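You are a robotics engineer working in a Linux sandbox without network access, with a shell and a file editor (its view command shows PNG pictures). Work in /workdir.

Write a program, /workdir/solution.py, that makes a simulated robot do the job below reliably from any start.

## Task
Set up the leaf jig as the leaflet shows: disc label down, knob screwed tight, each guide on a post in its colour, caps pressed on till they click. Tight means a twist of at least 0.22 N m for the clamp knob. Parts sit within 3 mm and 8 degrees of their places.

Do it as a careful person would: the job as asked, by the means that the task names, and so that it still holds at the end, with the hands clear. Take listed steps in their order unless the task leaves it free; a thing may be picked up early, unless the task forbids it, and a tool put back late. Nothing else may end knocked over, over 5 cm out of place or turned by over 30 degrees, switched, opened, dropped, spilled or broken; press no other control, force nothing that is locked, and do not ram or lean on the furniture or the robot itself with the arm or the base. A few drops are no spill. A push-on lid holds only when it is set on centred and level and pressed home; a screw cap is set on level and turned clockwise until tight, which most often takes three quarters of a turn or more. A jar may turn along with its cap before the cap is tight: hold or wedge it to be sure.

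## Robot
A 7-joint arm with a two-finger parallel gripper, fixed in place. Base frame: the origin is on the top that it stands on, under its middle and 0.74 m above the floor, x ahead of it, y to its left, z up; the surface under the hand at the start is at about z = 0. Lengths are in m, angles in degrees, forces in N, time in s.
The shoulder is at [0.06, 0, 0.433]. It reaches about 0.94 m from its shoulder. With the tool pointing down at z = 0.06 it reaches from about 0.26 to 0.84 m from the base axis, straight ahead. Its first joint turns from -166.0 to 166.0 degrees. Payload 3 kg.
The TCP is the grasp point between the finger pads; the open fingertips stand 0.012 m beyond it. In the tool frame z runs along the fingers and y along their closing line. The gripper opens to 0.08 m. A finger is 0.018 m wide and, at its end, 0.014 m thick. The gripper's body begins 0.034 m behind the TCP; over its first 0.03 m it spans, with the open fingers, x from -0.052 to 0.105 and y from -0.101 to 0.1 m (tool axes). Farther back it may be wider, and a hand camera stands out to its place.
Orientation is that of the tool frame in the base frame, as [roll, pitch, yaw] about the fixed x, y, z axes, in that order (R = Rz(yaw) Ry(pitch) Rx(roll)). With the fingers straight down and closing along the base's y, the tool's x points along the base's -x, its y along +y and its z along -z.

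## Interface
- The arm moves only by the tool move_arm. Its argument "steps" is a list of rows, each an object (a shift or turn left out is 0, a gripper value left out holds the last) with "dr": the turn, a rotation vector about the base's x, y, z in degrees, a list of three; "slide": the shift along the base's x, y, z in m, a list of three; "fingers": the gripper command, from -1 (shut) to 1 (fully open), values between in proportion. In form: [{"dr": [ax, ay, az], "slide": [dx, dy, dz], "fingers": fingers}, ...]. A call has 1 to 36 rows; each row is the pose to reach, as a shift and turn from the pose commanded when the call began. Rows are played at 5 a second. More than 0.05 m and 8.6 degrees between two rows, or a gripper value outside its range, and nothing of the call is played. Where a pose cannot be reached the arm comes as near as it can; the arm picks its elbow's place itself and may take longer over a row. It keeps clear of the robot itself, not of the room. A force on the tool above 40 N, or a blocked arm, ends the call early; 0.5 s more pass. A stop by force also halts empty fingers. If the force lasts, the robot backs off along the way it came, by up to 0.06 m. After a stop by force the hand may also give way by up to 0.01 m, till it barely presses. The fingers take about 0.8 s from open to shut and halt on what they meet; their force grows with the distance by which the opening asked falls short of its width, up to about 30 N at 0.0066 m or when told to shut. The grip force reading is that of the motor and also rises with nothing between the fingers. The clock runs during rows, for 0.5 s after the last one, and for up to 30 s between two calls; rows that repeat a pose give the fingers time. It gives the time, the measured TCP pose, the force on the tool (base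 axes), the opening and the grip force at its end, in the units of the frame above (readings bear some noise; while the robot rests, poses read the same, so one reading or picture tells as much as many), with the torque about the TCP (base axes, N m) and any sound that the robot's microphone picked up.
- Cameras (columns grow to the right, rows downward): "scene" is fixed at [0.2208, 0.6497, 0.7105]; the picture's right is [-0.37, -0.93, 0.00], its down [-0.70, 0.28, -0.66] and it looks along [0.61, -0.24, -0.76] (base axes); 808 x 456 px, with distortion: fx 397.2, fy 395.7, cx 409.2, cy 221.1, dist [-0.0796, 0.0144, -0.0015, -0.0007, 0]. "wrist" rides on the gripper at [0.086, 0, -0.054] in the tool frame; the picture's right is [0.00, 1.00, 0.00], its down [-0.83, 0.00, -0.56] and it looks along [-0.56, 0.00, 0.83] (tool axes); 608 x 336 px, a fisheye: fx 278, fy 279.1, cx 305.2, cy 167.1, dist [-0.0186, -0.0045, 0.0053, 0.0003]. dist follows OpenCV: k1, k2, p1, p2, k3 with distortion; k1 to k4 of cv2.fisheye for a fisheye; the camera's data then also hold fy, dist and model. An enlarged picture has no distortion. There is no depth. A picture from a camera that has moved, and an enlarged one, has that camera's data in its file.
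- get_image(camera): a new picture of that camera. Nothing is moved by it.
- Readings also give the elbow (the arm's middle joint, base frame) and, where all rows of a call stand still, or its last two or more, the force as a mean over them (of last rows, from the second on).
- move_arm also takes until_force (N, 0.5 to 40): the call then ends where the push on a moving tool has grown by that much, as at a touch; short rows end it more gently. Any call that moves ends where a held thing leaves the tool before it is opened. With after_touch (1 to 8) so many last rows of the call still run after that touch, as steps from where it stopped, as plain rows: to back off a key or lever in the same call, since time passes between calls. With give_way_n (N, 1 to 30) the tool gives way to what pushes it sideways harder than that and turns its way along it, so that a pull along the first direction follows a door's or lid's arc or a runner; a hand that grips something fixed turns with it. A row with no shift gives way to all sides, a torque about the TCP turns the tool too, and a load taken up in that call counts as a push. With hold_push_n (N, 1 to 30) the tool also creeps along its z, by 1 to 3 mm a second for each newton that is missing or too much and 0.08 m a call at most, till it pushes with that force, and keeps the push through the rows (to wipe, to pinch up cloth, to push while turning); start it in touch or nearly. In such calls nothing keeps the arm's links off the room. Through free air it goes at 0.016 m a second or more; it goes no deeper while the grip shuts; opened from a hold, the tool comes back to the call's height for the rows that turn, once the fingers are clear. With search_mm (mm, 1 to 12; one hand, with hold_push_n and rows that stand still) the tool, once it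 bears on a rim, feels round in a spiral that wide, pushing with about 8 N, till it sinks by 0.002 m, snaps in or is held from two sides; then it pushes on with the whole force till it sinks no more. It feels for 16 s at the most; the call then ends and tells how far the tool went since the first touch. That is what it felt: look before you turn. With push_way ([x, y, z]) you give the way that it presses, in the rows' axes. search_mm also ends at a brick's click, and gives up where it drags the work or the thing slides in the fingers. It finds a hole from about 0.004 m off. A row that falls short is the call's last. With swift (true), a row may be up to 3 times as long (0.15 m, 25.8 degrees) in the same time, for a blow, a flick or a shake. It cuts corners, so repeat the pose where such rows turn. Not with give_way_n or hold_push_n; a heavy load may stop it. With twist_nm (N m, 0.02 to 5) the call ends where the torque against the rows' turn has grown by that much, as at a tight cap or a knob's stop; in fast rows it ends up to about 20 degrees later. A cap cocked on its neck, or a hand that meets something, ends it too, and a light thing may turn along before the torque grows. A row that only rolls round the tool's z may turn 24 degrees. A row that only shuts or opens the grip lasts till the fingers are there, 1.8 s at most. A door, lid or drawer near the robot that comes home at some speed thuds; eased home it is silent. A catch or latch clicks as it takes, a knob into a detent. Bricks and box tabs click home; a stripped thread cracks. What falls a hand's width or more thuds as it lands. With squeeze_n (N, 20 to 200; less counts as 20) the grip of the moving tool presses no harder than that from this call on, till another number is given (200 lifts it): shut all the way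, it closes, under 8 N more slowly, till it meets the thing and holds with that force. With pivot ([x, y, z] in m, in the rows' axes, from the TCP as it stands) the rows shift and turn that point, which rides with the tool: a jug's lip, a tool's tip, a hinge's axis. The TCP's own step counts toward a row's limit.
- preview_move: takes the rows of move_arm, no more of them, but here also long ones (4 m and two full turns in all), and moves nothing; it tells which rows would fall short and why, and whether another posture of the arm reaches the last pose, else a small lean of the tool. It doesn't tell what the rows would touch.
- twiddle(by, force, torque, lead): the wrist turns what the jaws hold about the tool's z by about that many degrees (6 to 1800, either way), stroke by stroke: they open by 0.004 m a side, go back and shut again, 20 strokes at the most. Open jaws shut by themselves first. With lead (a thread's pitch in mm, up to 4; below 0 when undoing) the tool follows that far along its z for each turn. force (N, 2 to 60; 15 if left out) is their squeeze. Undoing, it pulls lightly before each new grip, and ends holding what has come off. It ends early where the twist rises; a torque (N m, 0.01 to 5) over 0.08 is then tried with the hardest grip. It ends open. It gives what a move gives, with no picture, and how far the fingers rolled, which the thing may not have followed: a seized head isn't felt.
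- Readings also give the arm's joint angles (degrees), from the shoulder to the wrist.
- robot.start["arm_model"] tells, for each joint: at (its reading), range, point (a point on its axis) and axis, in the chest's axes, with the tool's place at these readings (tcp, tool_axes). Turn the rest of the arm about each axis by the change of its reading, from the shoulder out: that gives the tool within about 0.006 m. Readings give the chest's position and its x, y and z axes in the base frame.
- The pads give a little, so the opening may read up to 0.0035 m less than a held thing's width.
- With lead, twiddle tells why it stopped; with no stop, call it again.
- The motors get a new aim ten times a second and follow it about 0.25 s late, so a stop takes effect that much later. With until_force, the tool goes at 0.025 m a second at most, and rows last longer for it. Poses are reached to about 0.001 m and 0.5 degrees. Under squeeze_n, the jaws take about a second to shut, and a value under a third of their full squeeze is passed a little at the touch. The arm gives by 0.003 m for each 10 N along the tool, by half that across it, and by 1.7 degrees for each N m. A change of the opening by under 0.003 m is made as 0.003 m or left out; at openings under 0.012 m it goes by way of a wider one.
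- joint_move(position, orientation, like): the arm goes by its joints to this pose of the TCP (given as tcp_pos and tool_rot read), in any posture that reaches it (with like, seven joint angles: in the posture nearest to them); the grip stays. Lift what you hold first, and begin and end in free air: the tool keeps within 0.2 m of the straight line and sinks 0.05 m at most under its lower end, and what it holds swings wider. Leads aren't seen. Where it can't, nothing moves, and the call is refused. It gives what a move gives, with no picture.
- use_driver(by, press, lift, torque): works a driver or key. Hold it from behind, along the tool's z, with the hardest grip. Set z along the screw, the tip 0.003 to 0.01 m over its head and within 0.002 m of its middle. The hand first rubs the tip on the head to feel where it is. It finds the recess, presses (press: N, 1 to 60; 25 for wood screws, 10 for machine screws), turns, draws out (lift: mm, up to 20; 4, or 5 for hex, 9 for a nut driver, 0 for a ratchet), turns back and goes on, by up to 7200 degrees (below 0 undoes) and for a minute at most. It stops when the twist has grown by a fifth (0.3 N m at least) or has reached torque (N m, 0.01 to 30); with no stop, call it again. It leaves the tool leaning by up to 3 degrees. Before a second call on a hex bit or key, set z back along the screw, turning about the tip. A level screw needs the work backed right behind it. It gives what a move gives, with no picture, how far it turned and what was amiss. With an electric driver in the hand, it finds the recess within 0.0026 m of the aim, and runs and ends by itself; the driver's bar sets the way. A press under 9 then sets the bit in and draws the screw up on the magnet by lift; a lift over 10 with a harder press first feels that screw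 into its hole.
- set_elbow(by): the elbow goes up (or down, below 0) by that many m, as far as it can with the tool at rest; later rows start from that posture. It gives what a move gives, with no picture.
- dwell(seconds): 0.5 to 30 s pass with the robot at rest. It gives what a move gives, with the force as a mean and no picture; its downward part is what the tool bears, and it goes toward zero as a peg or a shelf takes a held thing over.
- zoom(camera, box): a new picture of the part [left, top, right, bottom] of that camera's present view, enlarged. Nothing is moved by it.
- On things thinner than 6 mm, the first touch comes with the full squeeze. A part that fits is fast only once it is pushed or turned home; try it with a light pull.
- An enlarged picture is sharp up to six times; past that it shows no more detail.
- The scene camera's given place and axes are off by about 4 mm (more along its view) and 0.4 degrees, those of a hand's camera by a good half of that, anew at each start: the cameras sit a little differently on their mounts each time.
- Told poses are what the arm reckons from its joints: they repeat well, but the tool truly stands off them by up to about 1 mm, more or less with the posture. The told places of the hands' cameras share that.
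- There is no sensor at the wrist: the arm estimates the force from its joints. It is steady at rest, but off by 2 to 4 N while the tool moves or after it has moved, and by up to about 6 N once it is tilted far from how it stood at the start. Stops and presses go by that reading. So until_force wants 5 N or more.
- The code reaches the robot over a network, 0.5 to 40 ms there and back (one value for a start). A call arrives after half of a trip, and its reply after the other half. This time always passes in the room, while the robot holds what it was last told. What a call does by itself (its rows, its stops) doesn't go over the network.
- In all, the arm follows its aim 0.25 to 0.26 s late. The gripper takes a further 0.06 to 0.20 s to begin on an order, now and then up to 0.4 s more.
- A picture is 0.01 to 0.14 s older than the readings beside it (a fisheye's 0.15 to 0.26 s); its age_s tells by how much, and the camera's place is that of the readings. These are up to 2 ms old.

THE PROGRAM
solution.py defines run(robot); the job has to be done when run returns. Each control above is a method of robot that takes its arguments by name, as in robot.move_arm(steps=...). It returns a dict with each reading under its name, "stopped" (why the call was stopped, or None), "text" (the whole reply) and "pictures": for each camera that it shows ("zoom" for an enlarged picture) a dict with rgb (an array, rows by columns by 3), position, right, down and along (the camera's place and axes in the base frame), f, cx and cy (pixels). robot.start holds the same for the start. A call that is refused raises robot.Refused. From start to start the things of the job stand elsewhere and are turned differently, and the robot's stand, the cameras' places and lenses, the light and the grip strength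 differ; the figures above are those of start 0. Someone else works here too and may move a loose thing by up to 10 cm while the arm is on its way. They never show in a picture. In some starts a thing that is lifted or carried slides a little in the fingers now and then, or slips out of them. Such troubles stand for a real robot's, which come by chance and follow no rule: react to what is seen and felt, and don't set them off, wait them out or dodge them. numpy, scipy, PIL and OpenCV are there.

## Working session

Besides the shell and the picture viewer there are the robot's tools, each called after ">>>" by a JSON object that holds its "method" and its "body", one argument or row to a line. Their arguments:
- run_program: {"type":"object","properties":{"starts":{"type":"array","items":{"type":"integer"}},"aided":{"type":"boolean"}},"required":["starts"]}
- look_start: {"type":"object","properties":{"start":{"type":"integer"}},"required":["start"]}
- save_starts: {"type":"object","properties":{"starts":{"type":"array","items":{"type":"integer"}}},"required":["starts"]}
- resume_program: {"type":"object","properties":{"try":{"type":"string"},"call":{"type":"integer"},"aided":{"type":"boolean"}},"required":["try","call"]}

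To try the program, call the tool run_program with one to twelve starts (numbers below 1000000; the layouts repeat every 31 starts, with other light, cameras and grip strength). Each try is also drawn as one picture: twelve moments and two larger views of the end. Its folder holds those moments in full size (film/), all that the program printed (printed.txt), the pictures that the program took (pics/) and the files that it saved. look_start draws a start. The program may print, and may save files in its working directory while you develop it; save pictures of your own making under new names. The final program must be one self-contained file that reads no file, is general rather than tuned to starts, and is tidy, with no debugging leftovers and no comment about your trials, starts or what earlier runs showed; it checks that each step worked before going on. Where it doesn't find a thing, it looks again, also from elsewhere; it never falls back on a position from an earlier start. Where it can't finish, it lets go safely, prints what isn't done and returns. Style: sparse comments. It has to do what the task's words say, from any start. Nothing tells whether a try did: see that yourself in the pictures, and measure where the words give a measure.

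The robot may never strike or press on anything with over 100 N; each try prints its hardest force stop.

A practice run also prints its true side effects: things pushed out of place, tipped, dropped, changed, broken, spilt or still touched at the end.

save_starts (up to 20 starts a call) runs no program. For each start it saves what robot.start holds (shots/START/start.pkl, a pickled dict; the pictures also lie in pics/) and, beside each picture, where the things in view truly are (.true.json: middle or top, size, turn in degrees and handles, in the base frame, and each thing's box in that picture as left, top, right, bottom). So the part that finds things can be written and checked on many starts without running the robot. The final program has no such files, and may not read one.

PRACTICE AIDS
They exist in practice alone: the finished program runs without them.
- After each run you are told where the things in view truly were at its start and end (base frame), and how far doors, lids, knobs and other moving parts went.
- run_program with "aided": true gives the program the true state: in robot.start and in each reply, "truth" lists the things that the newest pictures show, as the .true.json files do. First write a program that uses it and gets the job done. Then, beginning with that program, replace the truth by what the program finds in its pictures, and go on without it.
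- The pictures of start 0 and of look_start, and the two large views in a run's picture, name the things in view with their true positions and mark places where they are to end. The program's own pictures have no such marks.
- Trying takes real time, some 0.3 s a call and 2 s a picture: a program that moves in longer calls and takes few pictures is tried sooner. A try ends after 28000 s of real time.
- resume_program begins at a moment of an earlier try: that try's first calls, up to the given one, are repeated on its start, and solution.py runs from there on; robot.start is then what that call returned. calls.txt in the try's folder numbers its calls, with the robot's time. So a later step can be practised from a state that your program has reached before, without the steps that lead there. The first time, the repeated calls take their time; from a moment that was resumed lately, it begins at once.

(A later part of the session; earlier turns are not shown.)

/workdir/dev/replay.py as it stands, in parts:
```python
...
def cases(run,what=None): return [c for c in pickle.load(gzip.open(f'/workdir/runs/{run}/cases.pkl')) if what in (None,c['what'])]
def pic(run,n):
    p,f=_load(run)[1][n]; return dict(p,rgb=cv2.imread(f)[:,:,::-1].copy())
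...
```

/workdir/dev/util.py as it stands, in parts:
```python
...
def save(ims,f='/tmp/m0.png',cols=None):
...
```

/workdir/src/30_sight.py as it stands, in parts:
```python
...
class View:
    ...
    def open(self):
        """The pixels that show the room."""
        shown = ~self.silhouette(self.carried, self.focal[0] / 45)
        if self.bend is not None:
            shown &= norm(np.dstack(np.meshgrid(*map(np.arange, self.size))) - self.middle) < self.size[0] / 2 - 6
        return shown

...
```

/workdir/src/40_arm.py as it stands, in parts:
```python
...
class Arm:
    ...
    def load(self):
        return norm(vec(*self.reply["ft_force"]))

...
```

```bash
cd /workdir; cat src/60_grasp.py; ls dev; cat dev/replay.py; cat dev/tr.sh; ls runs 2>/dev/null | tail -5
```

```text
# ---------------------------------------------------------------- grasps

Grasp = namedtuple("Grasp", "pose way width opening in_hand cost")
Drag = namedtuple("Drag", "pose way shift cost")
LEANS = np.arange(-45, 28, 4)


def slant(in_hand):
    """The angle between a held part's axis and the fingers."""
    return angle(in_hand.R[:, 2], -Z)


def landing_tilts(in_hand):
    """How far from upright a held part is at each lean that the hand can take on the table."""
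    return angle(tool_down(0, LEANS) @ in_hand.R[:, 2], Z)


def fits_seat(in_hand):
    return slant(in_hand) < 8


def grasp_frames(kind, pose):
    """For each grip and lean: the tool's axes if the pads lay flat on the part, its true axes, and the way in."""
    for grip in kind.grips:
        across = pose.R @ grip.across
        roll = 90 - angle(across, Z)
        if abs(roll) > 42:
            continue
        down = unit(across * across[2] - Z)
        upright = np.column_stack([np.cross(across, down), across, down])
        axis = -pose.R[:, 2] @ upright
        for ease in [0] + [np.clip(roll, -12, 12)] * int(abs(roll) > 6):
            eased = upright @ turn(X, ease)
            for lean in [np.degrees(np.arctan2(-axis[0], axis[2])), *np.arange(-45, 31, 7.5)]:
                if abs(lean) < 50:
                    yield grip, upright @ turn(Y, -lean), eased @ turn(Y, -lean), eased[:, 2], abs(ease), abs(lean)


def surroundings(kind, pose, views, room):
    """A fine map of what stands round a part, without the part itself."""
    local = Relief(pose.p, 0.06, MM)
    for view in views:
        local.carve(view)
    floor = 0 if (pose @ corners(kind.shape))[:, 2].min() < BOARD / 2 else BOARD
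    eyes = [pose.p + 20 * Z, min((view.camera.p for view in views), key=lambda eye: angle(eye - pose.p, Z))]
    hidden = [first_hit([(kind.shape, pose)], eye, (local.cells + floor * Z - eye).reshape(-1, 3))[1] for eye in eyes]
    own = morph((np.max(hidden, axis=0) >= 0).reshape(local.height.shape), cv2.MORPH_DILATE, 2.5)
    height = np.minimum(local.height, -room.relief.gap(local.cells, 5 * MM))
    height = np.where(own, np.minimum(height, floor), height)
    overhang = cv2.dilate(height * (height > 0.07), disk(7))
    local.set(np.maximum(height, overhang))
    for scene in room.known_scenes():
        local.stamp(scene)
    return local


def gaps(points, local, room, margin):
    return np.where(local.holds(points), local.gap(points, margin), room.relief.gap(points, margin))


def crowding(points, local, room, margins):
    """A cost for each set of points by the widest (side, top) margin that it keeps, infinite if it keeps none."""
    cost = np.zeros(len(points))
    for (side, top), price in zip(margins, (np.inf, 1.0, 0.3)):
        live = np.isfinite(cost)
        cost[live] += np.where(gaps(points[live], local, room, side * MM).min(1) < top * MM, price, 0)
    return cost


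def plan_grasps(kind, pose, local, room):
    """The clear grasps on a part, with a cost mostly for the regrasps that each would leave."""
    if kind.is_round and angle(pose.R[:, 2], Z) % 178 > 2:
        level = unit(np.cross(Z, pose.R[:, 2]))
        pose = Pose(pose.p, np.column_stack([level, np.cross(pose.R[:, 2], level), pose.R[:, 2]]))
    grasps = []
    variants = np.array(list(product(kind.depths, (0, -3.5, 3.5, -6, 6), (7, 4, 2.5)))) * MM
    offsets = variants[:, 1:2] * X - variants[:, :1] * Z
    habit = np.array([sum(c) for c in product(kind.depths.values(), (0, 0.7, 0.7, 1.8, 1.8), (0, 0.3, 0.9))])
    for grip, flush, R, way, ease, lean in grasp_frames(kind, pose):
        middle, openings = pose @ grip.middle, grip.width + 2 * variants[:, 2]
        p = middle + offsets @ R.T
        shut, hand = (p[:, None] + points @ R.T for points in (finger_points(grip.width + MM), HAND_POINTS))
        tips = shut + np.sign(finger_points(MM)[:, 1:2]) * R[:, 1] * variants[:, None, 2:]
        cost = (habit + ease / 12 + (lean / 45) ** 2 + crowding(shut, local, room, [(0, 0.5)])
                + crowding(np.hstack([tips, tips - 0.015 * way]), local, room, [(1, 0.8), (3, 1.2), (5, 1.5)])
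                + crowding(np.hstack([hand, hand - HOVER * way]), local, room, [(8, 3), (15, 6), (25, 10)]))
        if not kind.is_round:
            on_part = pose.inverse @ np.hstack([tips, middle + (np.hstack([shut, hand]) - middle) @ R @ flush.T])
            cost[((on_part[..., 0] > 10.4 * MM) & (on_part[..., 2] < 2.2 * MM)).any(1)] = np.inf
        k = cost.argmin()
        if np.isfinite(cost[k]):
            in_hand = Pose(middle + flush @ offsets[k], flush).inverse @ pose
            regrasps = np.interp(landing_tilts(in_hand).min(), (0, 15, 30, 55, 105, 125, 180),
                                 (1, 1.03, 1.3, 2, 2.05, 2.6, 3))
            cost[k] += slant(in_hand) / 8 if fits_seat(in_hand) else 5 * regrasps
            grasps.append(Grasp(Pose(p[k], R), way, grip.width, openings[k], in_hand, cost[k]))
    return grasps


def touches(kind, pose):
    """Poses in which the tips of the shut fingers rest on the part, with where they touch and a cost for leaning."""
    own, fingers = Relief(pose.p, 0.08, MM), finger_points(0)
    own.set(np.nan_to_num(own.surface([(kind.shape, pose)]), nan=-1))
    tips = fingers[:, 2] == fingers[:, 2].max()
    for spot, yaw, lean, roll in product(pose @ kind.spots, range(0, 360, 15), range(-45, 37, 9), (0, -20, 20)):
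        R = tool_down(yaw, lean) @ turn(X, roll)
        p = spot - R @ vec(8.8 * np.sign(lean), 14.4 * np.sign(roll), 12) * MM
        lift = -own.gap(p + fingers[tips] @ R.T, MM).min() * Z
        if own.gap(p + lift + fingers[~tips] @ R.T, 2 * MM).min() > MM:
            yield Pose(p + lift, R), spot + lift, abs(lean) / 45 + abs(roll) / 10


def plan_drags(kind, pose, local, room):
    """Ways to slide a part along under the fingertips, with a cost for how hard it would then be to take."""
    body, middle = pose @ corners(kind.shape), flat(pose @ kind.grips[0].middle)
    shifts = (vec(20, 40, 70)[:, None, None] * MM * towards(np.arange(0, 360, 20))).reshape(-1, 1, 3)

    def swept(points):
        return np.hstack([points + share * shifts for share in np.linspace(0, 1, 9)])

    def remoteness(points):
        return np.maximum(0, np.abs(norm(flat(points - room.chain.shoulder)) - 0.5) - 0.22)

    open_hand = np.vstack([finger_points(kind.grips[0].width + 0.012), HAND_POINTS])
    blocked = [np.isinf(crowding(middle + (body[:, 2].min() + 0.015) * Z + open_hand @ R.T + shifts, local, room,
                                 [(4, 0.5)])) for R in tool_down(np.arange(0, 360, 15))]
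    steady = np.abs(gaps(flat(body) + shifts, local, room, 0) + body[:, 2].min()).max(1) < BOARD / 2
    ends = middle + shifts[:, 0]
    cost = (4 * np.mean(blocked, axis=0) + crowding(swept(body), local, room, [(0, -2.5)]) + 6 * norm(shifts[:, 0])
            + 60 * remoteness(ends) + 1.5 * ~steady + [0 if room.on_table(end, 0.04) else np.inf for end in ends])
    best, feet = np.argsort(cost)[:36], body[body[:, 2] < body[:, 2].min() + 1.5 * MM]
    shifts, cost, drags = shifts[best], cost[best], []
    for touch, contact, leaning in touches(kind, pose):
        footing = ((feet - contact) @ unit(shifts[:, 0]).T).max(0) / max(contact[2] - feet[0, 2], 0.01)
        total = (cost + leaning + 5 * np.clip(0.8 - footing, 0, 0.5)
                 + crowding(swept(touch @ finger_points(0)), local, room, [(1, 0), (3, 1)])
                 + crowding(swept(touch @ HAND_POINTS), local, room, [(8, 3), (15, 6), (25, 10)]))
        total[remoteness(touch.p + shifts[:, 0]) > max(0.05, remoteness(touch.p))] = np.inf
        if np.isfinite(total.min()):
            drags.append(Drag(touch, -Z, shifts[total.argmin(), 0], total.min()))
    return drags
a.py
arm0.py
c1.py
cal7.npy
cal7b.npy
e.py
e1.py
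e2.py
e3.py
e4.py
e5.py
e6.py
ed.py
geo.py
lib0.py
m1.py
m2.py
m3.py
m4.py
mk.sh
mk0.sh
mkcases.py
mkresume.py
mont.py
q.py
replay.py
t1.py
t10.py
t11.py
t12.py
t13.py
t14.py
t15.py
t16.py
t2.py
t20.py
t21.py
t3.py
t4.py
t5.py
t6.py
t7.py
t8.py
t9.py
tr.sh
trace.py
util.py
x1.py
x2.py
x3.py
x_knob.py
x_perch.py
"""replay.py RUN [stop_call] : feeds recorded replies to the current sources; use from other scripts via play()"""
import pickle,glob,sys,os
REPLAY=True
_own=globals().get('OWN')
_src=open(glob.glob(f'/workdir/runs/{_own}')[0]+'/solution.py').read().split('# ======== DEV TRACE')[0] if _own else ''.join(open(f).read() for f in sorted(glob.glob('/workdir/src/*.py')))
exec(_src+open('/workdir/dev/trace.py').read())
from util import save
class Stop(BaseException): pass
class Fake:
    class Refused(Exception): pass
    def __init__(s,run,stop):
        s.run=run; s.rec=pickle.load(open(run+'/replies.pkl','rb')); s.n=0; s.stop=stop; s.start=s.fill(s.rec[0],0)
        s.files=sorted((int(os.path.basename(f).split('_')[0]),f) for f in glob.glob(run+'/pics/*.png') if not os.path.basename(f).startswith('000'))
    def fill(s,r,n):
        for c,p in r.get('pictures',{}).items():
            f=f'{s.run}/pics/000_{c}.png' if n==0 else s.files.pop(0)[1]
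            p['rgb']=cv2.imread(f)[:,:,::-1].copy()
        return r
    def __getattr__(s,name):
        def call(**k):
            s.n+=1
            if s.n>s.stop or s.n>=len(s.rec): raise Stop('end')
            nm,kk,r=s.rec[s.n]
            if nm!=name: raise Stop(f'diverged at {s.n}: {name} vs {nm}')
            if isinstance(r,str): raise s.Refused(r)
            return s.fill(r,s.n)
        return call
JOBS=[]
_init=Job.__init__
def _i(self,robot): _init(self,robot); JOBS.append(self)
Job.__init__=_i
_RUN=run
def play(run,stop=10**9):
    run=f'/workdir/runs/{run}'
    try: _RUN(Fake(run,stop))
    except Stop as e:
        import sys; print(e); tb=sys.exc_info()[2]; fr={}
        while tb: fr[tb.tb_frame.f_code.co_name]=tb.tb_frame.f_locals; tb=tb.tb_next
        return JOBS[-1],fr
    return JOBS[-1],{}
def heights(r,k=2,top=TALL):
    im=cv2.applyColorMap((np.sqrt(np.minimum(1,r.height/top))*255).astype(np.uint8),cv2.COLORMAP_JET)[::-1,::-1,::-1]
    return cv2.resize(im,None,fx=k,fy=k,interpolation=cv2.INTER_NEAREST)
COL=dict(green=(0,160,0),wood=(200,160,90),white=(255,255,255),red=(255,0,0),bluish=(0,200,255),blue=(0,0,255),brass=(255,255,0),black=(255,0,255))
def lab(v):
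    im=np.full(v.rgb.shape,70,np.uint8)
    for k,c in COL.items(): im[v.masks[k]]=c
    im[~v.open]=v.rgb[~v.open]
    return im
def draw(v,scene,k=1):
    im=cv2.resize(np.clip(v.rgb*1.3,0,255).astype(np.uint8),None,fx=k,fy=k,interpolation=cv2.INTER_CUBIC)
    for shape,pose in scene:
        if pose is None: continue
        pts=visible_outline(shape,pose,[s for s in v.carried if s[0] is not shape],v.camera.p)[0]
        for u in ((v.pixels(pose@pts)+.5)*k-.5).round().astype(int): cv2.circle(im,tuple(int(a) for a in u),1,(255,255,0),-1)
    return im
def show_fits(a,b,cols=4,w=400):
    ims=[]
    for n,shape,pose,views in _S['fits']:
        if a<=n<=b:
            for v in views:
                im=draw(v,[(shape,pose)]); im=cv2.resize(im,(w,w*im.shape[0]//im.shape[1]),interpolation=cv2.INTER_AREA); cv2.putText(im,str(n),(3,14),0,.5,(255,255,0)); ims.append(im)
    save(ims[:cols*3],cols=min(cols,len(ims)))
def tail(n=20,pat=''): print('\n'.join(l[:230] for l in [l for l in _log if pat in l][-n:]))

import gzip
KINDS={k.name:k for k in [*LOOSE_KINDS,DISC]}; SEATS={x.name:x for x in [DISC_SEAT,KNOB_SEAT,*GUIDE_SEATS,*CAP_SEATS]}
@lru_cache(2)
def _load(run):
    f=Fake(f'/workdir/runs/{run}',0); pics={}; k=0
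    for n,r in enumerate(f.rec):
        if n and not isinstance(r[2],str):
            for c,p in r[2].get('pictures',{}).items(): pics[n]=(p,f.files[k][1]); k+=1
    return f,pics
def cases(run,what=None): return [c for c in pickle.load(gzip.open(f'/workdir/runs/{run}/cases.pkl')) if what in (None,c['what'])]
def pic(run,n):
    p,f=_load(run)[1][n]; return dict(p,rgb=cv2.imread(f)[:,:,::-1].copy())
def thaw(run,c):
    """-> job, kind, views, where"""
    if isinstance(c,int): c=[x for x in cases(run) if x['n']>=c][0]
    job=Job(_load(run)[0]); r=job.room; P=lambda p: p and Pose(*p); eye=job.arm.eye
    eye.mount,eye.cast=P(c['mount']),c['cast']; job.arm.joints=c['joints']; job.arm.aim=job.arm.pose=P(c['aim'])
    r.jig,r.rack,r.leaflet=P(c['jig']),P(c['rack']),P(c['leaflet']); r.seated=[SEATS[x] for x in c['seated']]
    r.carved.set(c['carved']/500); r.table=np.unpackbits(c['table'])[:r.carved.height.size].reshape(r.carved.height.shape)>0; r.redraw()
    views=[]
    for n,hand,w,held in c['views']:
        hand=P(hand); views.append(View(pic(run,n),eye,hand,[(hand_shape(round(w/MM)),hand)]+([(KINDS[held[0]].shape,hand@P(held[1]))] if held else [])))
    _S['truth']=c['truth']
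    return job,KINDS[c['kind']],views,(P(c['where']) if isinstance(c['where'],tuple) else c['where'])
#!/bin/bash
# tr.sh RUN from to [all]
f=/workdir/runs/$1/trace.txt
if [ -z "$4" ]; then awk -v a=$2 -v b=$3 '$1>=a && $1<=b' $f | grep -v "joint_move\|\. move_arm  \[.*q   $\|> find \|= find \|follow_jig\|check_hold\|> let_go\|> hover_over\|> choose_grasp\|> back_off\|! pick\|> close_on" | cut -c1-215
else awk -v a=$2 -v b=$3 '$1>=a && $1<=b' $f | cut -c1-215; fi
038_start141
038_start142
038_start143
038_start144
038_start145
```

```bash
cd /workdir/dev; ls ../runs | grep 038; grep -n "hover_over\|check_hold\|> lower\|! \|Trying\|> pick\|> set_down" ../runs/038_start138/trace.txt | cut -c1-200 | sed -n 1,140p | tail -90
```

```text
038_start131
038_start135
038_start136
038_start137
038_start138
038_start139
038_start140
038_start141
038_start142
038_start143
038_start144
038_start145
516: 460  = check_hold 0.0002 0.0s
518: 460 > lower [cap on red post 1,cap on blue post 1,cap on red post 2,cap on blue post 2]
519: 460  > hover_over [cap on red post 1,cap on blue post 1,cap on red post 2,cap on blue post 2]
523: 465   > check_hold V
534: 465   = check_hold 0.0023 0.2s
538: 465  = hover_over [cap on red post 1,<[435.4 177.   63.6] tilt 176.7@157 x@159.7>] 0.4s
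556: 478 > pick cap
579: 505  > check_hold V
581: 505  = check_hold 0.0005 0.0s
583: 505 > lower [cap on blue post 1,cap on red post 2,cap on blue post 2]
584: 505  > hover_over [cap on blue post 1,cap on red post 2,cap on blue post 2]
588: 510   > check_hold V
590: 510   = check_hold 0.0002 0.0s
594: 510  = hover_over [cap on blue post 2,<[525.  237.1  65.9] tilt 179.7@98 x@108.9>] 0.2s
611: 522 > pick cap
638: 549 > pick cap
665: 580  > check_hold V
667: 580  = check_hold 0.0012 0.0s
669: 580 > set_down
680: 591 > pick cap
707: 622  > check_hold V
709: 622  = check_hold 0.0003 0.0s
711: 622 > lower [cap on blue post 1,cap on red post 2]
712: 622  > hover_over [cap on blue post 1,cap on red post 2]
717: 628   > check_hold V
719: 628   = check_hold 0.0003 0.0s
723: 628  = hover_over [cap on blue post 1,<[491.7  86.3  65.6] tilt 177.7@-118 x@-110.9>] 0.2s
740: 640 > pick cap
764: 668  > check_hold V
766: 668  = check_hold 0.0005 0.0s
768: 668 > lower [cap on red post 2]
769: 668  > hover_over [cap on red post 2]
773: 673   > check_hold V
784: 673   = check_hold 0.0044 0.2s
789: 676   > check_hold V
800: 676   = check_hold 0.0040 0.2s
805: 679   > check_hold V
816: 679   = check_hold 0.0016 0.3s
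820: 679  = hover_over [cap on red post 2,<[576.1 146.9  56.9] tilt 172.5@-22 x@-21.5>] 1.1s
840: 695 ! finish Trouble('not seen in place: cap on red post 2')
842: 696 > pick cap
1088:1135  ! find Trouble('no cap was found')
1089:1135 ! pick Trouble('no cap was found')
1091:1136 > pick cap
1253:1432  ! find Trouble('no cap was found')
1254:1432 ! pick Trouble('no cap was found')
1256:1433 > pick cap
1442:1767  ! find Trouble('no cap was found')
1443:1767 ! pick Trouble('no cap was found')
1445:1768 > pick cap
1490:1833  > check_hold V
1492:1833  = check_hold 0.0017 0.0s
1494:1833 > set_down
1500:1840 ! set_down Trouble("the arm didn't get there (stopped in row 3: the held thing left the tool; the commanded pose is now the measured one)")
1503:1842 > pick cap
1527:1870  > check_hold V
1529:1870  = check_hold 0.0021 0.0s
1531:1870 > set_down
1542:1881 > pick cap
1568:1911  > check_hold V
1570:1911  = check_hold 0.0005 0.0s
1572:1911 > set_down
1582:1921 > pick cap
1607:1950  > check_hold V
1609:1950  = check_hold 0.0003 0.0s
1611:1950 > lower [cap on red post 2]
1612:1950  > hover_over [cap on red post 2]
1617:1956   > check_hold V
1628:1956   = check_hold 0.0044 0.1s
1633:1959   > check_hold V
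1644:1959   = check_hold 0.0031 0.1s
1648:1959  = hover_over [cap on red post 2,<[577.6 146.6  59.9] tilt 174.9@-19 x@-21.5>] 0.5s
1667:1974 ! finish Trouble('not seen in place: cap on red post 2')
1669:1975 > pick cap
1898:2384  ! find Trouble('no cap was found')
1899:2384 ! pick Trouble('no cap was found')
1901:2385 > pick cap
2093:2732  ! find Trouble('no cap was found')
2094:2732 ! pick Trouble('no cap was found')
2096:2733 > pick cap
2292:3084  ! find Trouble('no cap was found')
2293:3084 ! pick Trouble('no cap was found')
2295:3085 > pick cap
2495:3440  ! find Trouble('no cap was found')
2496:3440 ! pick Trouble('no cap was found')
2498:3441 > pick cap
2533:3483 ! pick Trouble('the cap is no longer where it was')
2536:3485 > pick cap
2700:3783  ! find Trouble('no cap was found')
2701:3783 ! pick Trouble('no cap was found')
```

```bash
cd /workdir/dev; cat trace.py | head -120
```

```text
# ======== DEV TRACE
import time as _time, pickle as _pickle, traceback as _tb, functools as _ft
np.set_printoptions(suppress=True, precision=1, linewidth=200)
_log = []; _rec = []; _S = dict(n=0, truth=None, depth=0, fits=[])
def _say(*a): _log.append(f"{_S['n']:4d} " + ' ' * _S['depth'] + ' '.join(str(x) for x in a))
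def _f(x):
    if isinstance(x, Fit): return f"Fit({_f(x.pose)} s={x.score:.2f} sup={x.support:.0f})"
    if isinstance(x, Pose): return f'<{x.p / MM} tilt {angle(x.R[:, 2], Z):.1f}@{heading(x.R[:, 2]):.0f} x@{heading(x.R[:, 0]):.1f}>'
    if isinstance(x, (Kind, Seat)): return x.name
    if isinstance(x, Grasp): return f'Grasp({_f(x.pose)} open {x.opening / MM:.0f} inhand {_f(x.in_hand)} cost {x.cost:.2f})'
    if isinstance(x, Drag): return f'Drag({_f(x.pose)} by {x.shift / MM} cost {x.cost:.2f})'
    if isinstance(x, View): return 'V'
    if isinstance(x, np.ndarray): return str(x / MM) if x.shape == (3,) else str(x.round()) if x.size < 9 else 'arr'
    if isinstance(x, (list, tuple)): return '[' + ','.join(_f(y) for y in x) + ']' if len(x) < 5 and not (x and isinstance(x[0], Solid)) else f'[{len(x)}]'
    if isinstance(x, float): return f'{x:.4f}'
    return str(x) if isinstance(x, (int, str, bool, type(None))) else type(x).__name__
def _wrap(owner, name, quiet=False):
    fn = owner[name] if isinstance(owner, dict) else getattr(owner, name)
    @_ft.wraps(fn)
    def w(*a, **k):
        if not quiet: _say('>', name, *[_f(x) for x in a[1:]])
        _S['depth'] += 1; t = _time.process_time()
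        try: r = fn(*a, **k)
        except Exception as e:
            _S['depth'] -= 1; _say('!', name, repr(e)[:300]); raise
        _S['depth'] -= 1
        if r is not None: _say('=', name, _f(r), f'{_time.process_time() - t:.1f}s')
        if name == 'recognise' and r.pose is not None and _S['truth']:
            c = r.pose @ ((corners(a[0].shape).max(0) + corners(a[0].shape).min(0)) / 2)
            t = min(_S['truth'], key=lambda t: norm(vec(*t['centre']) - c)); _say('  truth', t['name'], (c - t['centre']) / MM, t.get('tilt'))
        if name == 'find_jig': _say('  jig', _f(a[0].jig), 'mount', a[0].arm.eye.mount.p / MM)
        if name == 'find_leaflet': _say('  leaflet', _f(a[0].leaflet))
        if name == 'check_hold': _say('  held', _f(a[0].arm.held.pose))
        return r
    if isinstance(owner, dict): owner[name] = w
    else: setattr(owner, name, w)
for _n, _v in list(vars(Job).items()):
    if callable(_v) and not _n.startswith('_') and _n not in ('open_seats', 'persist', 'work', 'mount_part', 'mount_disc'): _wrap(Job, _n)
for _n in ('find_jig', 'find_leaflet', 'find_disc', 'survey'): _wrap(Room, _n)
for _n in ('follow_jig', 'best_lead', 'hunches', 'fit_rack'): _wrap(Room, _n, True)
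for _n in ('recognise', 'plan_grasps', 'plan_drags'): _wrap(globals(), _n, True)
_fit0 = fit
def fit(shape, pose, views, *a, **k):
    r = _fit0(shape, pose, views, *a, **k)
    if _tb.extract_stack(limit=2)[0].name not in ('recognise', '<listcomp>'):
        _say('  fit', _f(r), 'moved', (r.pose.p - pose.p) / MM, pose.turn_to(r.pose)); _S['fits'].append((_S['n'], shape, r.pose, views)) if 'REPLAY' in globals() else 0
    return r
_cases = []
_vi = View.__init__
def _vinit(self, *a):
    _vi(self, *a); self._n = _S['n']; arm = _S.get('job') and _S['job'].arm
    self._w = arm.width if arm else 0.08; self._held = (arm.held.kind.name, tuple(arm.held.pose)) if arm and arm.held else None
View.__init__ = _vinit
_ji = Job.__init__
def _jinit(self, robot): _ji(self, robot); _S['job'] = self
Job.__init__ = _jinit
def _case(what, kind, views, where):
    job = _S['job']; r = job.room; T = lambda p: p and tuple(p)
    _cases.append(dict(what=what, n=_S['n'], kind=kind.name, where=tuple(where) if isinstance(where, Pose) else where, truth=_S['truth'],
        views=[(v._n, tuple(v.hand), v._w, v._held) for v in views], mount=tuple(job.arm.eye.mount), cast=job.arm.eye.cast, joints=job.arm.joints,
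        jig=T(r.jig), rack=T(r.rack), leaflet=T(r.leaflet), seated=[x.name for x in r.seated], table=np.packbits(r.table), aim=tuple(job.arm.aim),
        carved=(r.carved.height * 500).round().astype(np.uint8)))
_rec0, _sur0 = recognise, surroundings
def recognise(kind, views, near, *a): _case('recognise', kind, views, near); return _rec0(kind, views, near, *a)
def surroundings(kind, pose, views, *a): _case('plan', kind, views, pose); return _sur0(kind, pose, views, *a)
class _Robot:
    def __init__(s, robot): s.r = robot; s.start = robot.start; s.Refused = robot.Refused
    def __getattr__(s, name):
        def call(**k):
            _S['n'] += 1
            try: r = getattr(s.r, name)(**k)
            except s.r.Refused as e:
                _rec.append((name, k, str(e))); _say('REFUSED', name, e); raise
            _rec.append((name, k, {a: ({c: {x: y for x, y in p.items() if x != 'rgb'} for c, p in b.items()} if a == 'pictures' else b) for a, b in r.items()}))
            if r.get('truth'): _S['truth'] = r['truth']
            if name in ('move_arm', 'joint_move', 'twiddle'):
                ex = {a: b for a, b in r.items() if a in ('heard', 'fingers rolled', 'the tool went since the first touch') or 'reach' in a}
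                o = {a: b for a, b in k.items() if a not in ('steps', 'position', 'orientation', 'like', 'push_way')}
                _say('.', name, o or '', vec(*r['tcp_pos']) / MM, 'F', vec(*r['ft_force']), 'w', r['width'], r['gripper_force'], 'q', np.round(r['joint angles']).astype(int) if name == 'joint_move' else '', (r['stopped'] or '')[:110], ex or '')
            if name == 'preview_move' and r.get('would fall short'): _say('preview', r['text'])
            return r
        return call
_back0 = Job.back_off
def _back(self):
    _S['troubles'] = _S.get('troubles', 0) + 1
    if _S['troubles'] > _MAXT: raise SystemError('dev abort')
    return _back0(self)
Job.back_off = _back
_MAXT = 12
_run0 = run
def run(robot):
    t = _time.time(); c = _time.process_time()
    _rec.append({a: ({c: {x: y for x, y in p.items() if x != 'rgb'} for c, p in b.items()} if a == 'pictures' else b) for a, b in robot.start.items()})
    try: _run0(_Robot(robot))
    except Exception:
        _say(_tb.format_exc()); print(_tb.format_exc()[-(30 if _S.get('troubles', 0) > _MAXT else 700):])
        if 'REPLAY' in globals(): raise
    finally:
        print(f"calls {_S['n']} wall {_time.time() - t:.0f} cpu {_time.process_time() - c:.0f}")
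        if 'REPLAY' not in globals():
            open('trace.txt', 'w').write('\n'.join(_log) + '\n'); _pickle.dump(_rec, open('replies.pkl', 'wb'))
            import gzip; _pickle.dump(_cases, gzip.open('cases.pkl', 'wb'))
```

```bash
cd /workdir/dev; ./tr.sh 038_start138 640 700 all | cut -c1-190
```

```text
 640      fit Fit(<[507.5 161.6   0.2] tilt 0.0@34 x@167.6> s=0.92 sup=196) moved [-0.6  0.2  0. ] [ 0.   0.  -0.2]
 640   = follow_jig 0.0007 0.1s
 640     fit Fit(<[491.   86.   50.6] tilt 1.2@55 x@77.1> s=0.80 sup=190) moved [ 0.  -0.3 -0.7] [-1.   0.7 -0.5]
 640     fit Fit(<[490.9  86.   50.7] tilt 1.1@39 x@81.6> s=0.80 sup=192) moved [-0.  -0.3 -5.6] [-0.7  0.9  4. ]
 640  = height_over -0.0007 0.4s
 640 > pick cap
 640  > find cap
 640   = best_lead [698.8 257.7  17. ] 0.0s
 640   > examine cap [698.8 257.7  17. ]
 641    . joint_move  [712.7 219.7 174.8] F [-3.5 -1.6 -2.5] w 0.0306 0.0 q [ 5 48  8 87 34 56 59]  
 646    . joint_move  [657.4 294.1 170.3] F [-1.1 -2.8 -1.5] w 0.0306 0.0 q [ 26  41   0 100   0  40  67]  
 651    . joint_move  [689.7 251.1 170.7] F [-1.2 -0.1 -1.7] w 0.0306 0.1 q [ 21  42   1  96   0  41 -12]  
 652    . joint_move  [717.8 205.8 170.1] F [-0.8 -1.7 -0.5] w 0.0306 0.0 q [ 17  44   1  93  -1  43 -92]  
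 656   = examine [[V,V,V],[696.8 258.   17. ]] 1.3s
 656   = recognise Fit(<[697.1 258.6  12.2] tilt 2.5@-49 x@-116.1> s=0.88 sup=394) 1.9s
 656     truth black post cap [ 0.4 -0.6  0.4] 0
 656  = find [<[697.1 258.6  12.2] tilt 2.5@-49 x@-116.1>,[V,V,V]] 3.2s
 656  > plan cap <[697.1 258.6  12.2] tilt 2.5@-49 x@-116.1> [V,V,V]
 656   = plan_grasps [88] 1.4s
 656  = plan [Grasp(<[697.6 258.2  26.4] tilt 177.5@131 x@-48.8> open 32 inhand <[ 0.  -0.  14.2] tilt 180.0@-132 x@-90.0> cost 0.30),[  21.   56.    1.   87.    2.   37. -112.]] 1.5s
 657  . move_arm  [717.8 205.8 170.2] F [-0.8 -1.6 -0.5] w 0.0306 0.0 q   
 658  . joint_move  [697.6 257.8  99.4] F [-0.8 -1.6 -1.9] w 0.0306 0.1 q [  19   53    3   89    0   39 -110]  
 659  . move_arm {'until_force': 12} [697.9 258.   71.6] F [0.8 1.  1.4] w 0.0306 0.0 q   
 661    fit Fit(<[697.2 259.   12.2] tilt 2.5@-46 x@-116.1> s=0.71 sup=68) moved [0.1 0.4 0. ] [-0.1  0.1  0. ]
 661  > close_on cap Grasp(<[697.6 258.5  26.4] tilt 177.5@131 x@-48.8> open 32 inhand <[ 0.  -0.  14.2] tilt 180.0@-132 x@-90.0> cost 0.30)
 663   . move_arm  [697.8 258.   71.6] F [0.8 0.9 1.4] w 0.0306 0.0 q   
 664   . move_arm {'until_force': 7} [697.9 258.8  26.5] F [-2.5 -1.3 -0.1] w 0.0306 0.1 q   
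 665   . move_arm  [697.9 258.8  26.4] F [-2.4 -1.4  0. ] w 0.0168 23.9 q   
 666  . move_arm  [697.4 258.2  71.8] F [-1.9 -0.8 -2.6] w 0.0168 24.5 q   
 668  > check_hold V
 668     fit Fit(<[697.3 258.5  57.7] tilt 1.0@-40 x@41.0> s=1.00 sup=97) moved [ 0.4 -0.1  0.3] [-1.1 -1.  -0.1]
 668  = check_hold 0.0005 0.0s
 668    held <[ 0.3 -0.2 13.9] tilt 178.5@178 x@-89.9>
 668 > lower [cap on red post 2]
 668  > hover_over [cap on red post 2]
 669   . move_arm  [698.3 258.6 100.1] F [-0.5  1.7 -0.4] w 0.0168 24.0 q   
 670   . joint_move  [583.3 144.4 100.4] F [ 1.3 -0.1 -0.8] w 0.0168 24.3 q [  12   36    2  124   -2   21 -141]  
 671   . move_arm {'until_force': 12} [583.1 144.6  98.2] F [-0.7 -0.5 -2.2] w 0.0168 23.9 q   
 673   > check_hold V
 673      fit Fit(<[586.1 143.5  87.3] tilt 2.3@-16 x@68.1> s=0.62 sup=18) moved [ 2.9 -1.2  3. ] [0.8 2.2 0.7]
 673      fit Fit(<[585.2 143.8  87.7] tilt 10.8@-19 x@70.4> s=0.64 sup=16) moved [ 3.4 -1.5  3.2] [-0.3 -1.1  3. ]
 673      fit Fit(<[586.7 143.   87. ] tilt 5.5@143 x@62.4> s=0.57 sup=6) moved [ 2.2 -1.2  2.5] [ 2.1  6.4 -5.1]
 673      fit Fit(<[583.7 144.5  87.7] tilt 22.5@-24 x@65.8> s=0.55 sup=-1) moved [ 3.4 -1.5  2.7] [-1.  -2.2 -1.5]
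 673      fit Fit(<[585.1 143.1  83.3] tilt 21.6@153 x@63.9> s=0.46 sup=-34) moved [-0.9 -0.5 -1.7] [ 1.2  3.2 -3.5]
 673      fit Fit(<[583.2 144.8  84.4] tilt 0.4@2 x@68.3> s=0.56 sup=11) moved [ 0.3 -0.1  8.1] [0.2 0.3 0.9]
 673      fit Fit(<[579.4 146.1  75.2] tilt 13.7@-24 x@64.9> s=0.24 sup=-80) moved [-2.2  0.7 -1.3] [ 0.6  1.7 -2.5]
 673      fit Fit(<[580.7 145.6  81. ] tilt 8.7@154 x@65.4> s=0.51 sup=-0) moved [-3.6  1.4  4.5] [ 1.2  3.1 -2. ]
 673      fit Fit(<[579.6 146.1  84.1] tilt 22.4@-21 x@68.2> s=0.59 sup=7) moved [-0.5  0.1  7.1] [-0.9 -2.4  0.9]
 673      fit Fit(<[581.8 145.   78.4] tilt 29.7@159 x@69.0> s=0.36 sup=-47) moved [-4.   1.4  1.5] [-1.8 -4.3  1.6]
 673   = check_hold 0.0044 0.2s
 673     held <[ 3.4 -0.2 10.8] tilt 179.2@-4 x@-90.6>
 673      fit Fit(<[507.6 161.1   0.2] tilt 0.0@42 x@167.6> s=0.92 sup=93) moved [ 0.1 -0.6  0. ] [-0.  -0.  -0.1]
 673   = follow_jig 0.0005 0.1s
 674   . move_arm  [580.1 146.   95.5] F [-0.6  0.   0.9] w 0.0168 23.9 q   
 676   > check_hold V
 676      fit Fit(<[586.  143.8  87.7] tilt 3.7@-26 x@66.1> s=0.58 sup=9) moved [ 2.5 -1.   3. ] [ 1.5  3.5 -1.5]
 676      fit Fit(<[585.5 144.   88.1] tilt 10.6@-24 x@67.3> s=0.55 sup=6) moved [ 3.4 -1.3  3.2] [-0.5 -1.3 -0.2]
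 676      fit Fit(<[587.2 143.2  87.9] tilt 4.3@156 x@66.5> s=0.55 sup=-2) moved [ 2.3 -1.   3. ] [ 2.9  7.2 -1.1]
 676      fit Fit(<[584.8 144.2  88.7] tilt 21.8@-22 x@68.5> s=0.58 sup=1) moved [ 4.1 -1.8  3.3] [-1.2 -2.9  0.9]
 676      fit Fit(<[586.6 143.   85.9] tilt 16.4@148 x@60.5> s=0.32 sup=-43) moved [ 0.3 -0.6  0.6] [ 3.3  8.1 -7. ]
 676      fit Fit(<[581.4 145.7  82.4] tilt 0.4@-177 x@67.7> s=0.55 sup=8) moved [-2.3  1.   5.8] [-0.1 -0.3  0.1]
 676      fit Fit(<[582.1 145.3  84.4] tilt 8.5@-23 x@68.3> s=0.50 sup=-9) moved [-0.1 -0.   7.6] [-1.4 -3.2  0.7]
 676      fit Fit(<[581.6 145.6  81.8] tilt 7.0@157 x@66.8> s=0.57 sup=8) moved [-3.4  1.4  5. ] [ 2.   4.7 -0.7]
 676      fit Fit(<[581.4 145.5  85.4] tilt 21.9@-22 x@68.7> s=0.46 sup=-18) moved [ 0.6 -0.4  8. ] [-1.2 -2.8  1.1]
 676      fit Fit(<[581.8 145.8  77.3] tilt 32.7@162 x@72.5> s=0.32 sup=-51) moved [-4.7  2.2 -0.1] [-3. -7.  5.]
 676   = check_hold 0.0040 0.2s
 676     held <[ 6.1 -0.3  7.8] tilt 175.4@0 x@-89.1>
 676      fit Fit(<[508.  160.9   0.2] tilt 0.0@44 x@167.6> s=0.92 sup=84) moved [ 0.4 -0.2  0. ] [ 0.  -0.   0.1]
 676   = follow_jig 0.0005 0.1s
 677   . move_arm  [577.5 146.5  91.8] F [-1.3 -1.2 -1.5] w 0.0168 24.1 q   
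 679   > check_hold V
 679      fit Fit(<[584.7 144.   85.8] tilt 2.9@-20 x@67.4> s=0.52 sup=1) moved [ 0.8 -0.3  1.3] [ 1.1  2.7 -0. ]
 679      fit Fit(<[585.6 143.7  88. ] tilt 11.4@-23 x@66.6> s=0.49 sup=-3) moved [ 3.2 -1.2  3.4] [-0.1 -0.6 -0.8]
 679      fit Fit(<[585.7 143.6  85.6] tilt 6.6@157 x@67.1> s=0.57 sup=0) moved [ 0.4 -0.2  0.9] [ 1.9  5.  -0.4]
 679      fit Fit(<[584.9 143.9  88.2] tilt 21.5@-21 x@68.1> s=0.58 sup=3) moved [ 3.9 -1.5  3.1] [-1.3 -3.2  0.6]
 679      fit Fit(<[585.4 143.4  83.3] tilt 20.4@155 x@64.1> s=0.40 sup=-35) moved [-1.3  0.2 -1.9] [ 1.9  4.1 -3.4]
 679      fit Fit(<[580.2 145.7  80.1] tilt 1.7@157 x@66.9> s=0.54 sup=9) moved [-4.2  1.7  3.6] [-0.6 -1.6 -0.5]
 679      fit Fit(<[581.2 145.3  82.6] tilt 8.3@-19 x@68.7> s=0.48 sup=-11) moved [-1.9  0.7  5.9] [-1.5 -3.4  1.3]
 679      fit Fit(<[580.4 145.6  79.3] tilt 8.8@157 x@66.3> s=0.58 sup=9) moved [-5.4  2.1  2.6] [ 1.3  2.9 -1.1]
 679      fit Fit(<[580.2 145.7  83.1] tilt 22.4@-21 x@67.6> s=0.47 sup=-18) moved [-1.4  0.5  5.9] [-1.  -2.4  0.2]
 679      fit Fit(<[581.9 145.1  79.4] tilt 19.1@157 x@66.1> s=0.47 sup=-23) moved [-5.4  2.1  2.3] [ 2.3  5.4 -1.4]
 679   = check_hold 0.0016 0.3s
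 679     held <[ 7.1 -0.3  6.6] tilt 172.5@0 x@-89.1>
 679      fit Fit(<[508.2 160.9   0.2] tilt 0.0@58 x@167.6> s=0.93 sup=90) moved [ 0.1 -0.   0. ] [-0. -0. -0.]
 679   = follow_jig 0.0001 0.1s
 679  = hover_over [cap on red post 2,<[576.1 146.9  56.9] tilt 172.5@-22 x@-21.5>] 1.1s
 680  . move_arm  [576.4 147.5  72. ] F [-6.5 -0.6  7.3] w 0.0168 24.6 q   
 681  . move_arm  [576.7 147.7  71.9] F [-7.4  0.9 13.2] w 0.0168 24.3 q   
 682  . move_arm {'until_force': 7} [575.5 147.8  69.1] F [-1.7 -0.8  0. ] w 0.0168 23.6 q  stopped in row 3: the force on the tool changed by as much as was asked; the commanded pose now li
 683  . move_arm {'hold_push_n': 25, 'search_mm': 3} [568.6 147.3  62.6] F [-2.6 -0.1 -0.2] w 0.017 23.7 q  stopped in row 3: it sank and bears again, or is held from two sides; the commande
 684  . move_arm {'hold_push_n': 30} [568.9 147.4  62.1] F [-14.1  -4.5  30.6] w 0.017 23.9 q   
 685  . move_arm  [568.9 147.5  62.2] F [-6.6 -2.3 11.8] w 0.017 24.3 q   
 685  > let_go
 686   . move_arm  [568.8 147.5  62.5] F [-2.7 -2.9 -1.6] w 0.0311 0.0 q   
 687  . move_arm  [568.1 147.4 107. ] F [-1.9 -0.9 -1.2] w 0.0311 0.0 q   
 688  . move_arm  [569.2 147.6 112.5] F [-0.6  0.2 -1.8] w 0.0311 0.1 q   
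 688 > finish
 688  > height_over cap on red post 2
 689   . joint_move  [624.7 107.5 205.5] F [-2.2  0.1 -0.2] w 0.0311 0.0 q [  12   24   -1  122    1   34 -128]  
 692   . joint_move  [579.3 134.7 205. ] F [-2.2 -2.1 -2. ] w 0.0311 0.0 q [ 16  20  -2 130   1  30 -50]  
 693   . joint_move  [529.3 155.5 204.9] F [ 1.7 -0.9 -0.7] w 0.0311 0.0 q [ 19  15  -1 139   0  26  30]  
 695      fit Fit(<[507.7 160.8   0.2] tilt 0.0@60 x@167.6> s=0.95 sup=188) moved [-0.4 -0.1  0. ] [ 0. -0. -0.]
 695   = follow_jig 0.0004 0.1s
 695     fit Fit(<[583.3 142.8  57.3] tilt 1.3@66 x@167.6> s=0.19 sup=-237) moved [ 0.2 -1.4  5.9] [-1.2  0.5  0.1]
 695     fit Fit(<[583.3 142.8  57.7] tilt 1.3@65 x@159.2> s=0.18 sup=-239) moved [ 0.3 -1.5  1.4] [-1.2  0.5 -8.4]
 695 ! finish Trouble('not seen in place: cap on red post 2')
 695 > back_off
 696 > pick cap
 696  > find cap
 696   = best_lead [583.1 144.2  17. ] 0.0s
 696   > examine cap [583.1 144.2  17. ]
 697    . joint_move  [621.9 152.9 175.3] F [-3.9 -1.1 -0.9] w 0.0311 0.0 q [14 46  1 86  1 82  3]  
```

```bash
cd /workdir/dev; cat > q.py <<'E'
exec(open('replay.py').read())
run='038_start138'
ims=[]
for n in (668,673,676,679,1956,1959):
    im=np.clip(pic(run,n)['rgb']*1.5,0,255).astype(np.uint8); im=cv2.resize(im,(450,450),interpolation=cv2.INTER_AREA); cv2.putText(im,str(n),(3,14),0,.5,(255,255,0)); ims.append(im)
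save(ims,cols=3)
E
python q.py
```

```text
(no output)
```

View /tmp/m0.png

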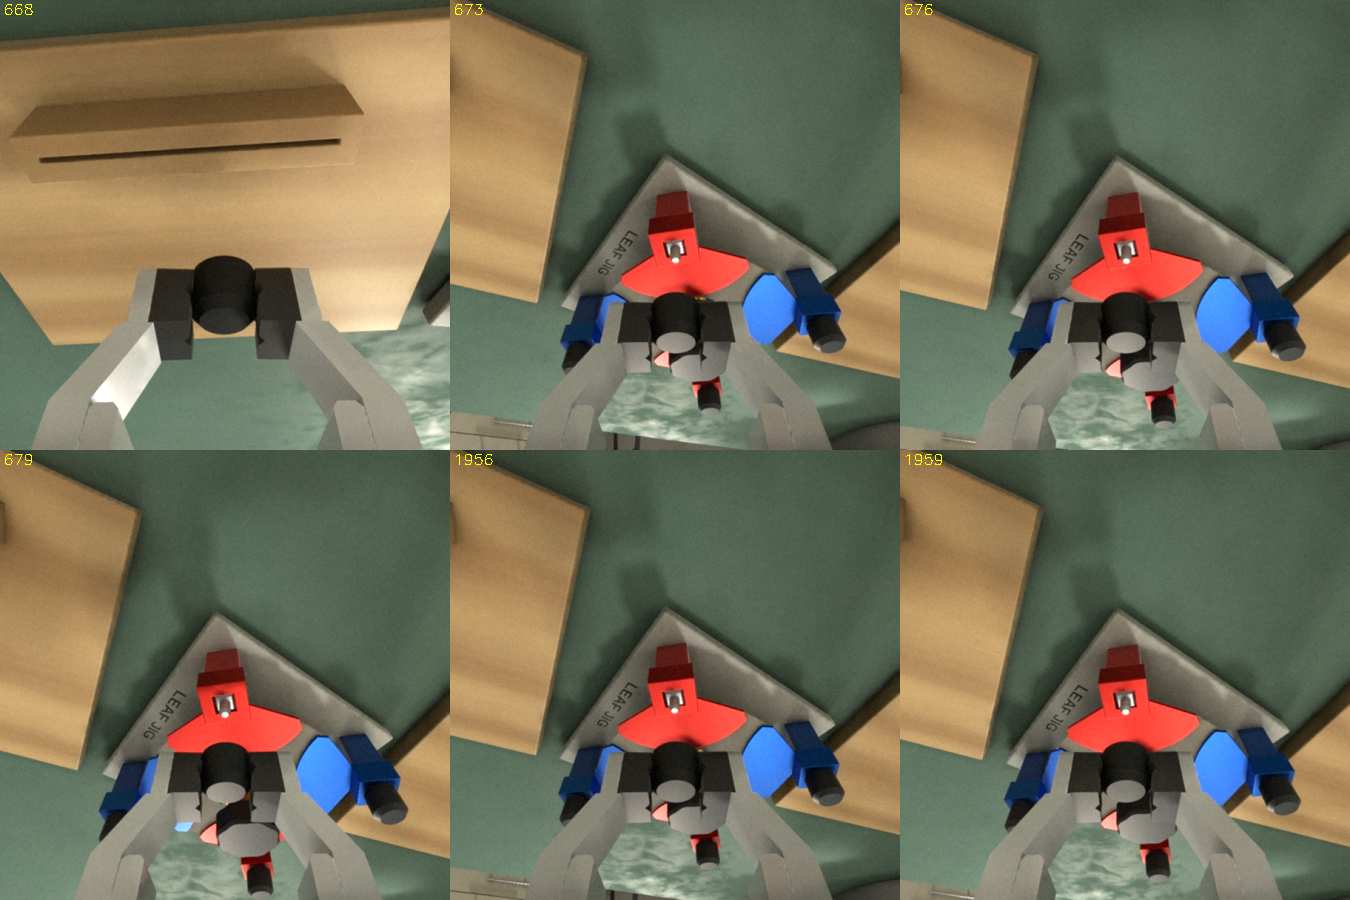

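```bash
cd /workdir/dev; cat > h1.py <<'E'
# collects check_hold cases from traces
import re,glob,pickle,sys
exec(open('replay.py').read())
out=[]
for d in sorted(glob.glob('/workdir/runs/02[0-9]_*')+glob.glob('/workdir/runs/03[0-9]_*')):
    run=os.path.basename(d)
    if not os.path.exists(d+'/trace.txt') or not os.path.exists(d+'/cases.pkl'): continue
    L=open(d+'/trace.txt').read().split('\n')
    n=sum('> check_hold' in l for l in L)
    print(run,n,end='; ')
rec=pickle.load(open('/workdir/runs/038_start138/replies.pkl','rb'))
r=rec[673][2]
print(); print([ (t['name'],t['centre'],t.get('tilt')) for t in r['truth'] if 'cap' in t['name']], r['tcp_pos']); print(r['truth'][0])
E
python h1.py; du -sh /workdir/runs; df -h /workdir | tail -1
```

```text
020_start101 20; 020_start102 18; 020_start103 27; 020_start104 0; 020_start105 13; 020_start106 23; 020_start107 22; 020_start109 20; 020_start110 23; 020_start111 19; 020_start46 21; 020_start60 20; 021_start103 0; 028_start104 0; 028_start105 0; 028_start112 21; 028_start113 20; 028_start114 25; 028_start115 18; 028_start116 19; 028_start117 20; 028_start118 22; 028_start119 21; 028_start120 18; 028_start121 19; 032_start104 0; 032_start105 0; 032_start122 0; 032_start123 0; 033_start105 0; 033_start122 0; 035_start105 0; 036_start114 25; 036_start124 24; 036_start125 21; 036_start126 22; 036_start127 20; 036_start128 20; 036_start129 20; 036_start130 24; 036_start131 2; 036_start132 18; 036_start133 20; 036_start134 25; 037_start129 0; 038_start131 24; 038_start135 20; 038_start136 25; 038_start137 23; 038_start138 28; 038_start139 21; 038_start140 22; 038_start141 20; 038_start142 20; 038_start143 16; 038_start144 24; 038_start145 24; 
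7.6G	/workdir/runs
/dev/vda        252G  9.1G   73G  12% /Traceback (most recent call last):
  File "/workdir/dev/h1.py", line 13, in <module>
    print(); print([ (t['name'],t['centre'],t.get('tilt')) for t in r['truth'] if 'cap' in t['name']], r['tcp_pos']); print(r['truth'][0])
                                                                                                       ~^^^^^^^^^^^
KeyError: 'tcp_pos'
```

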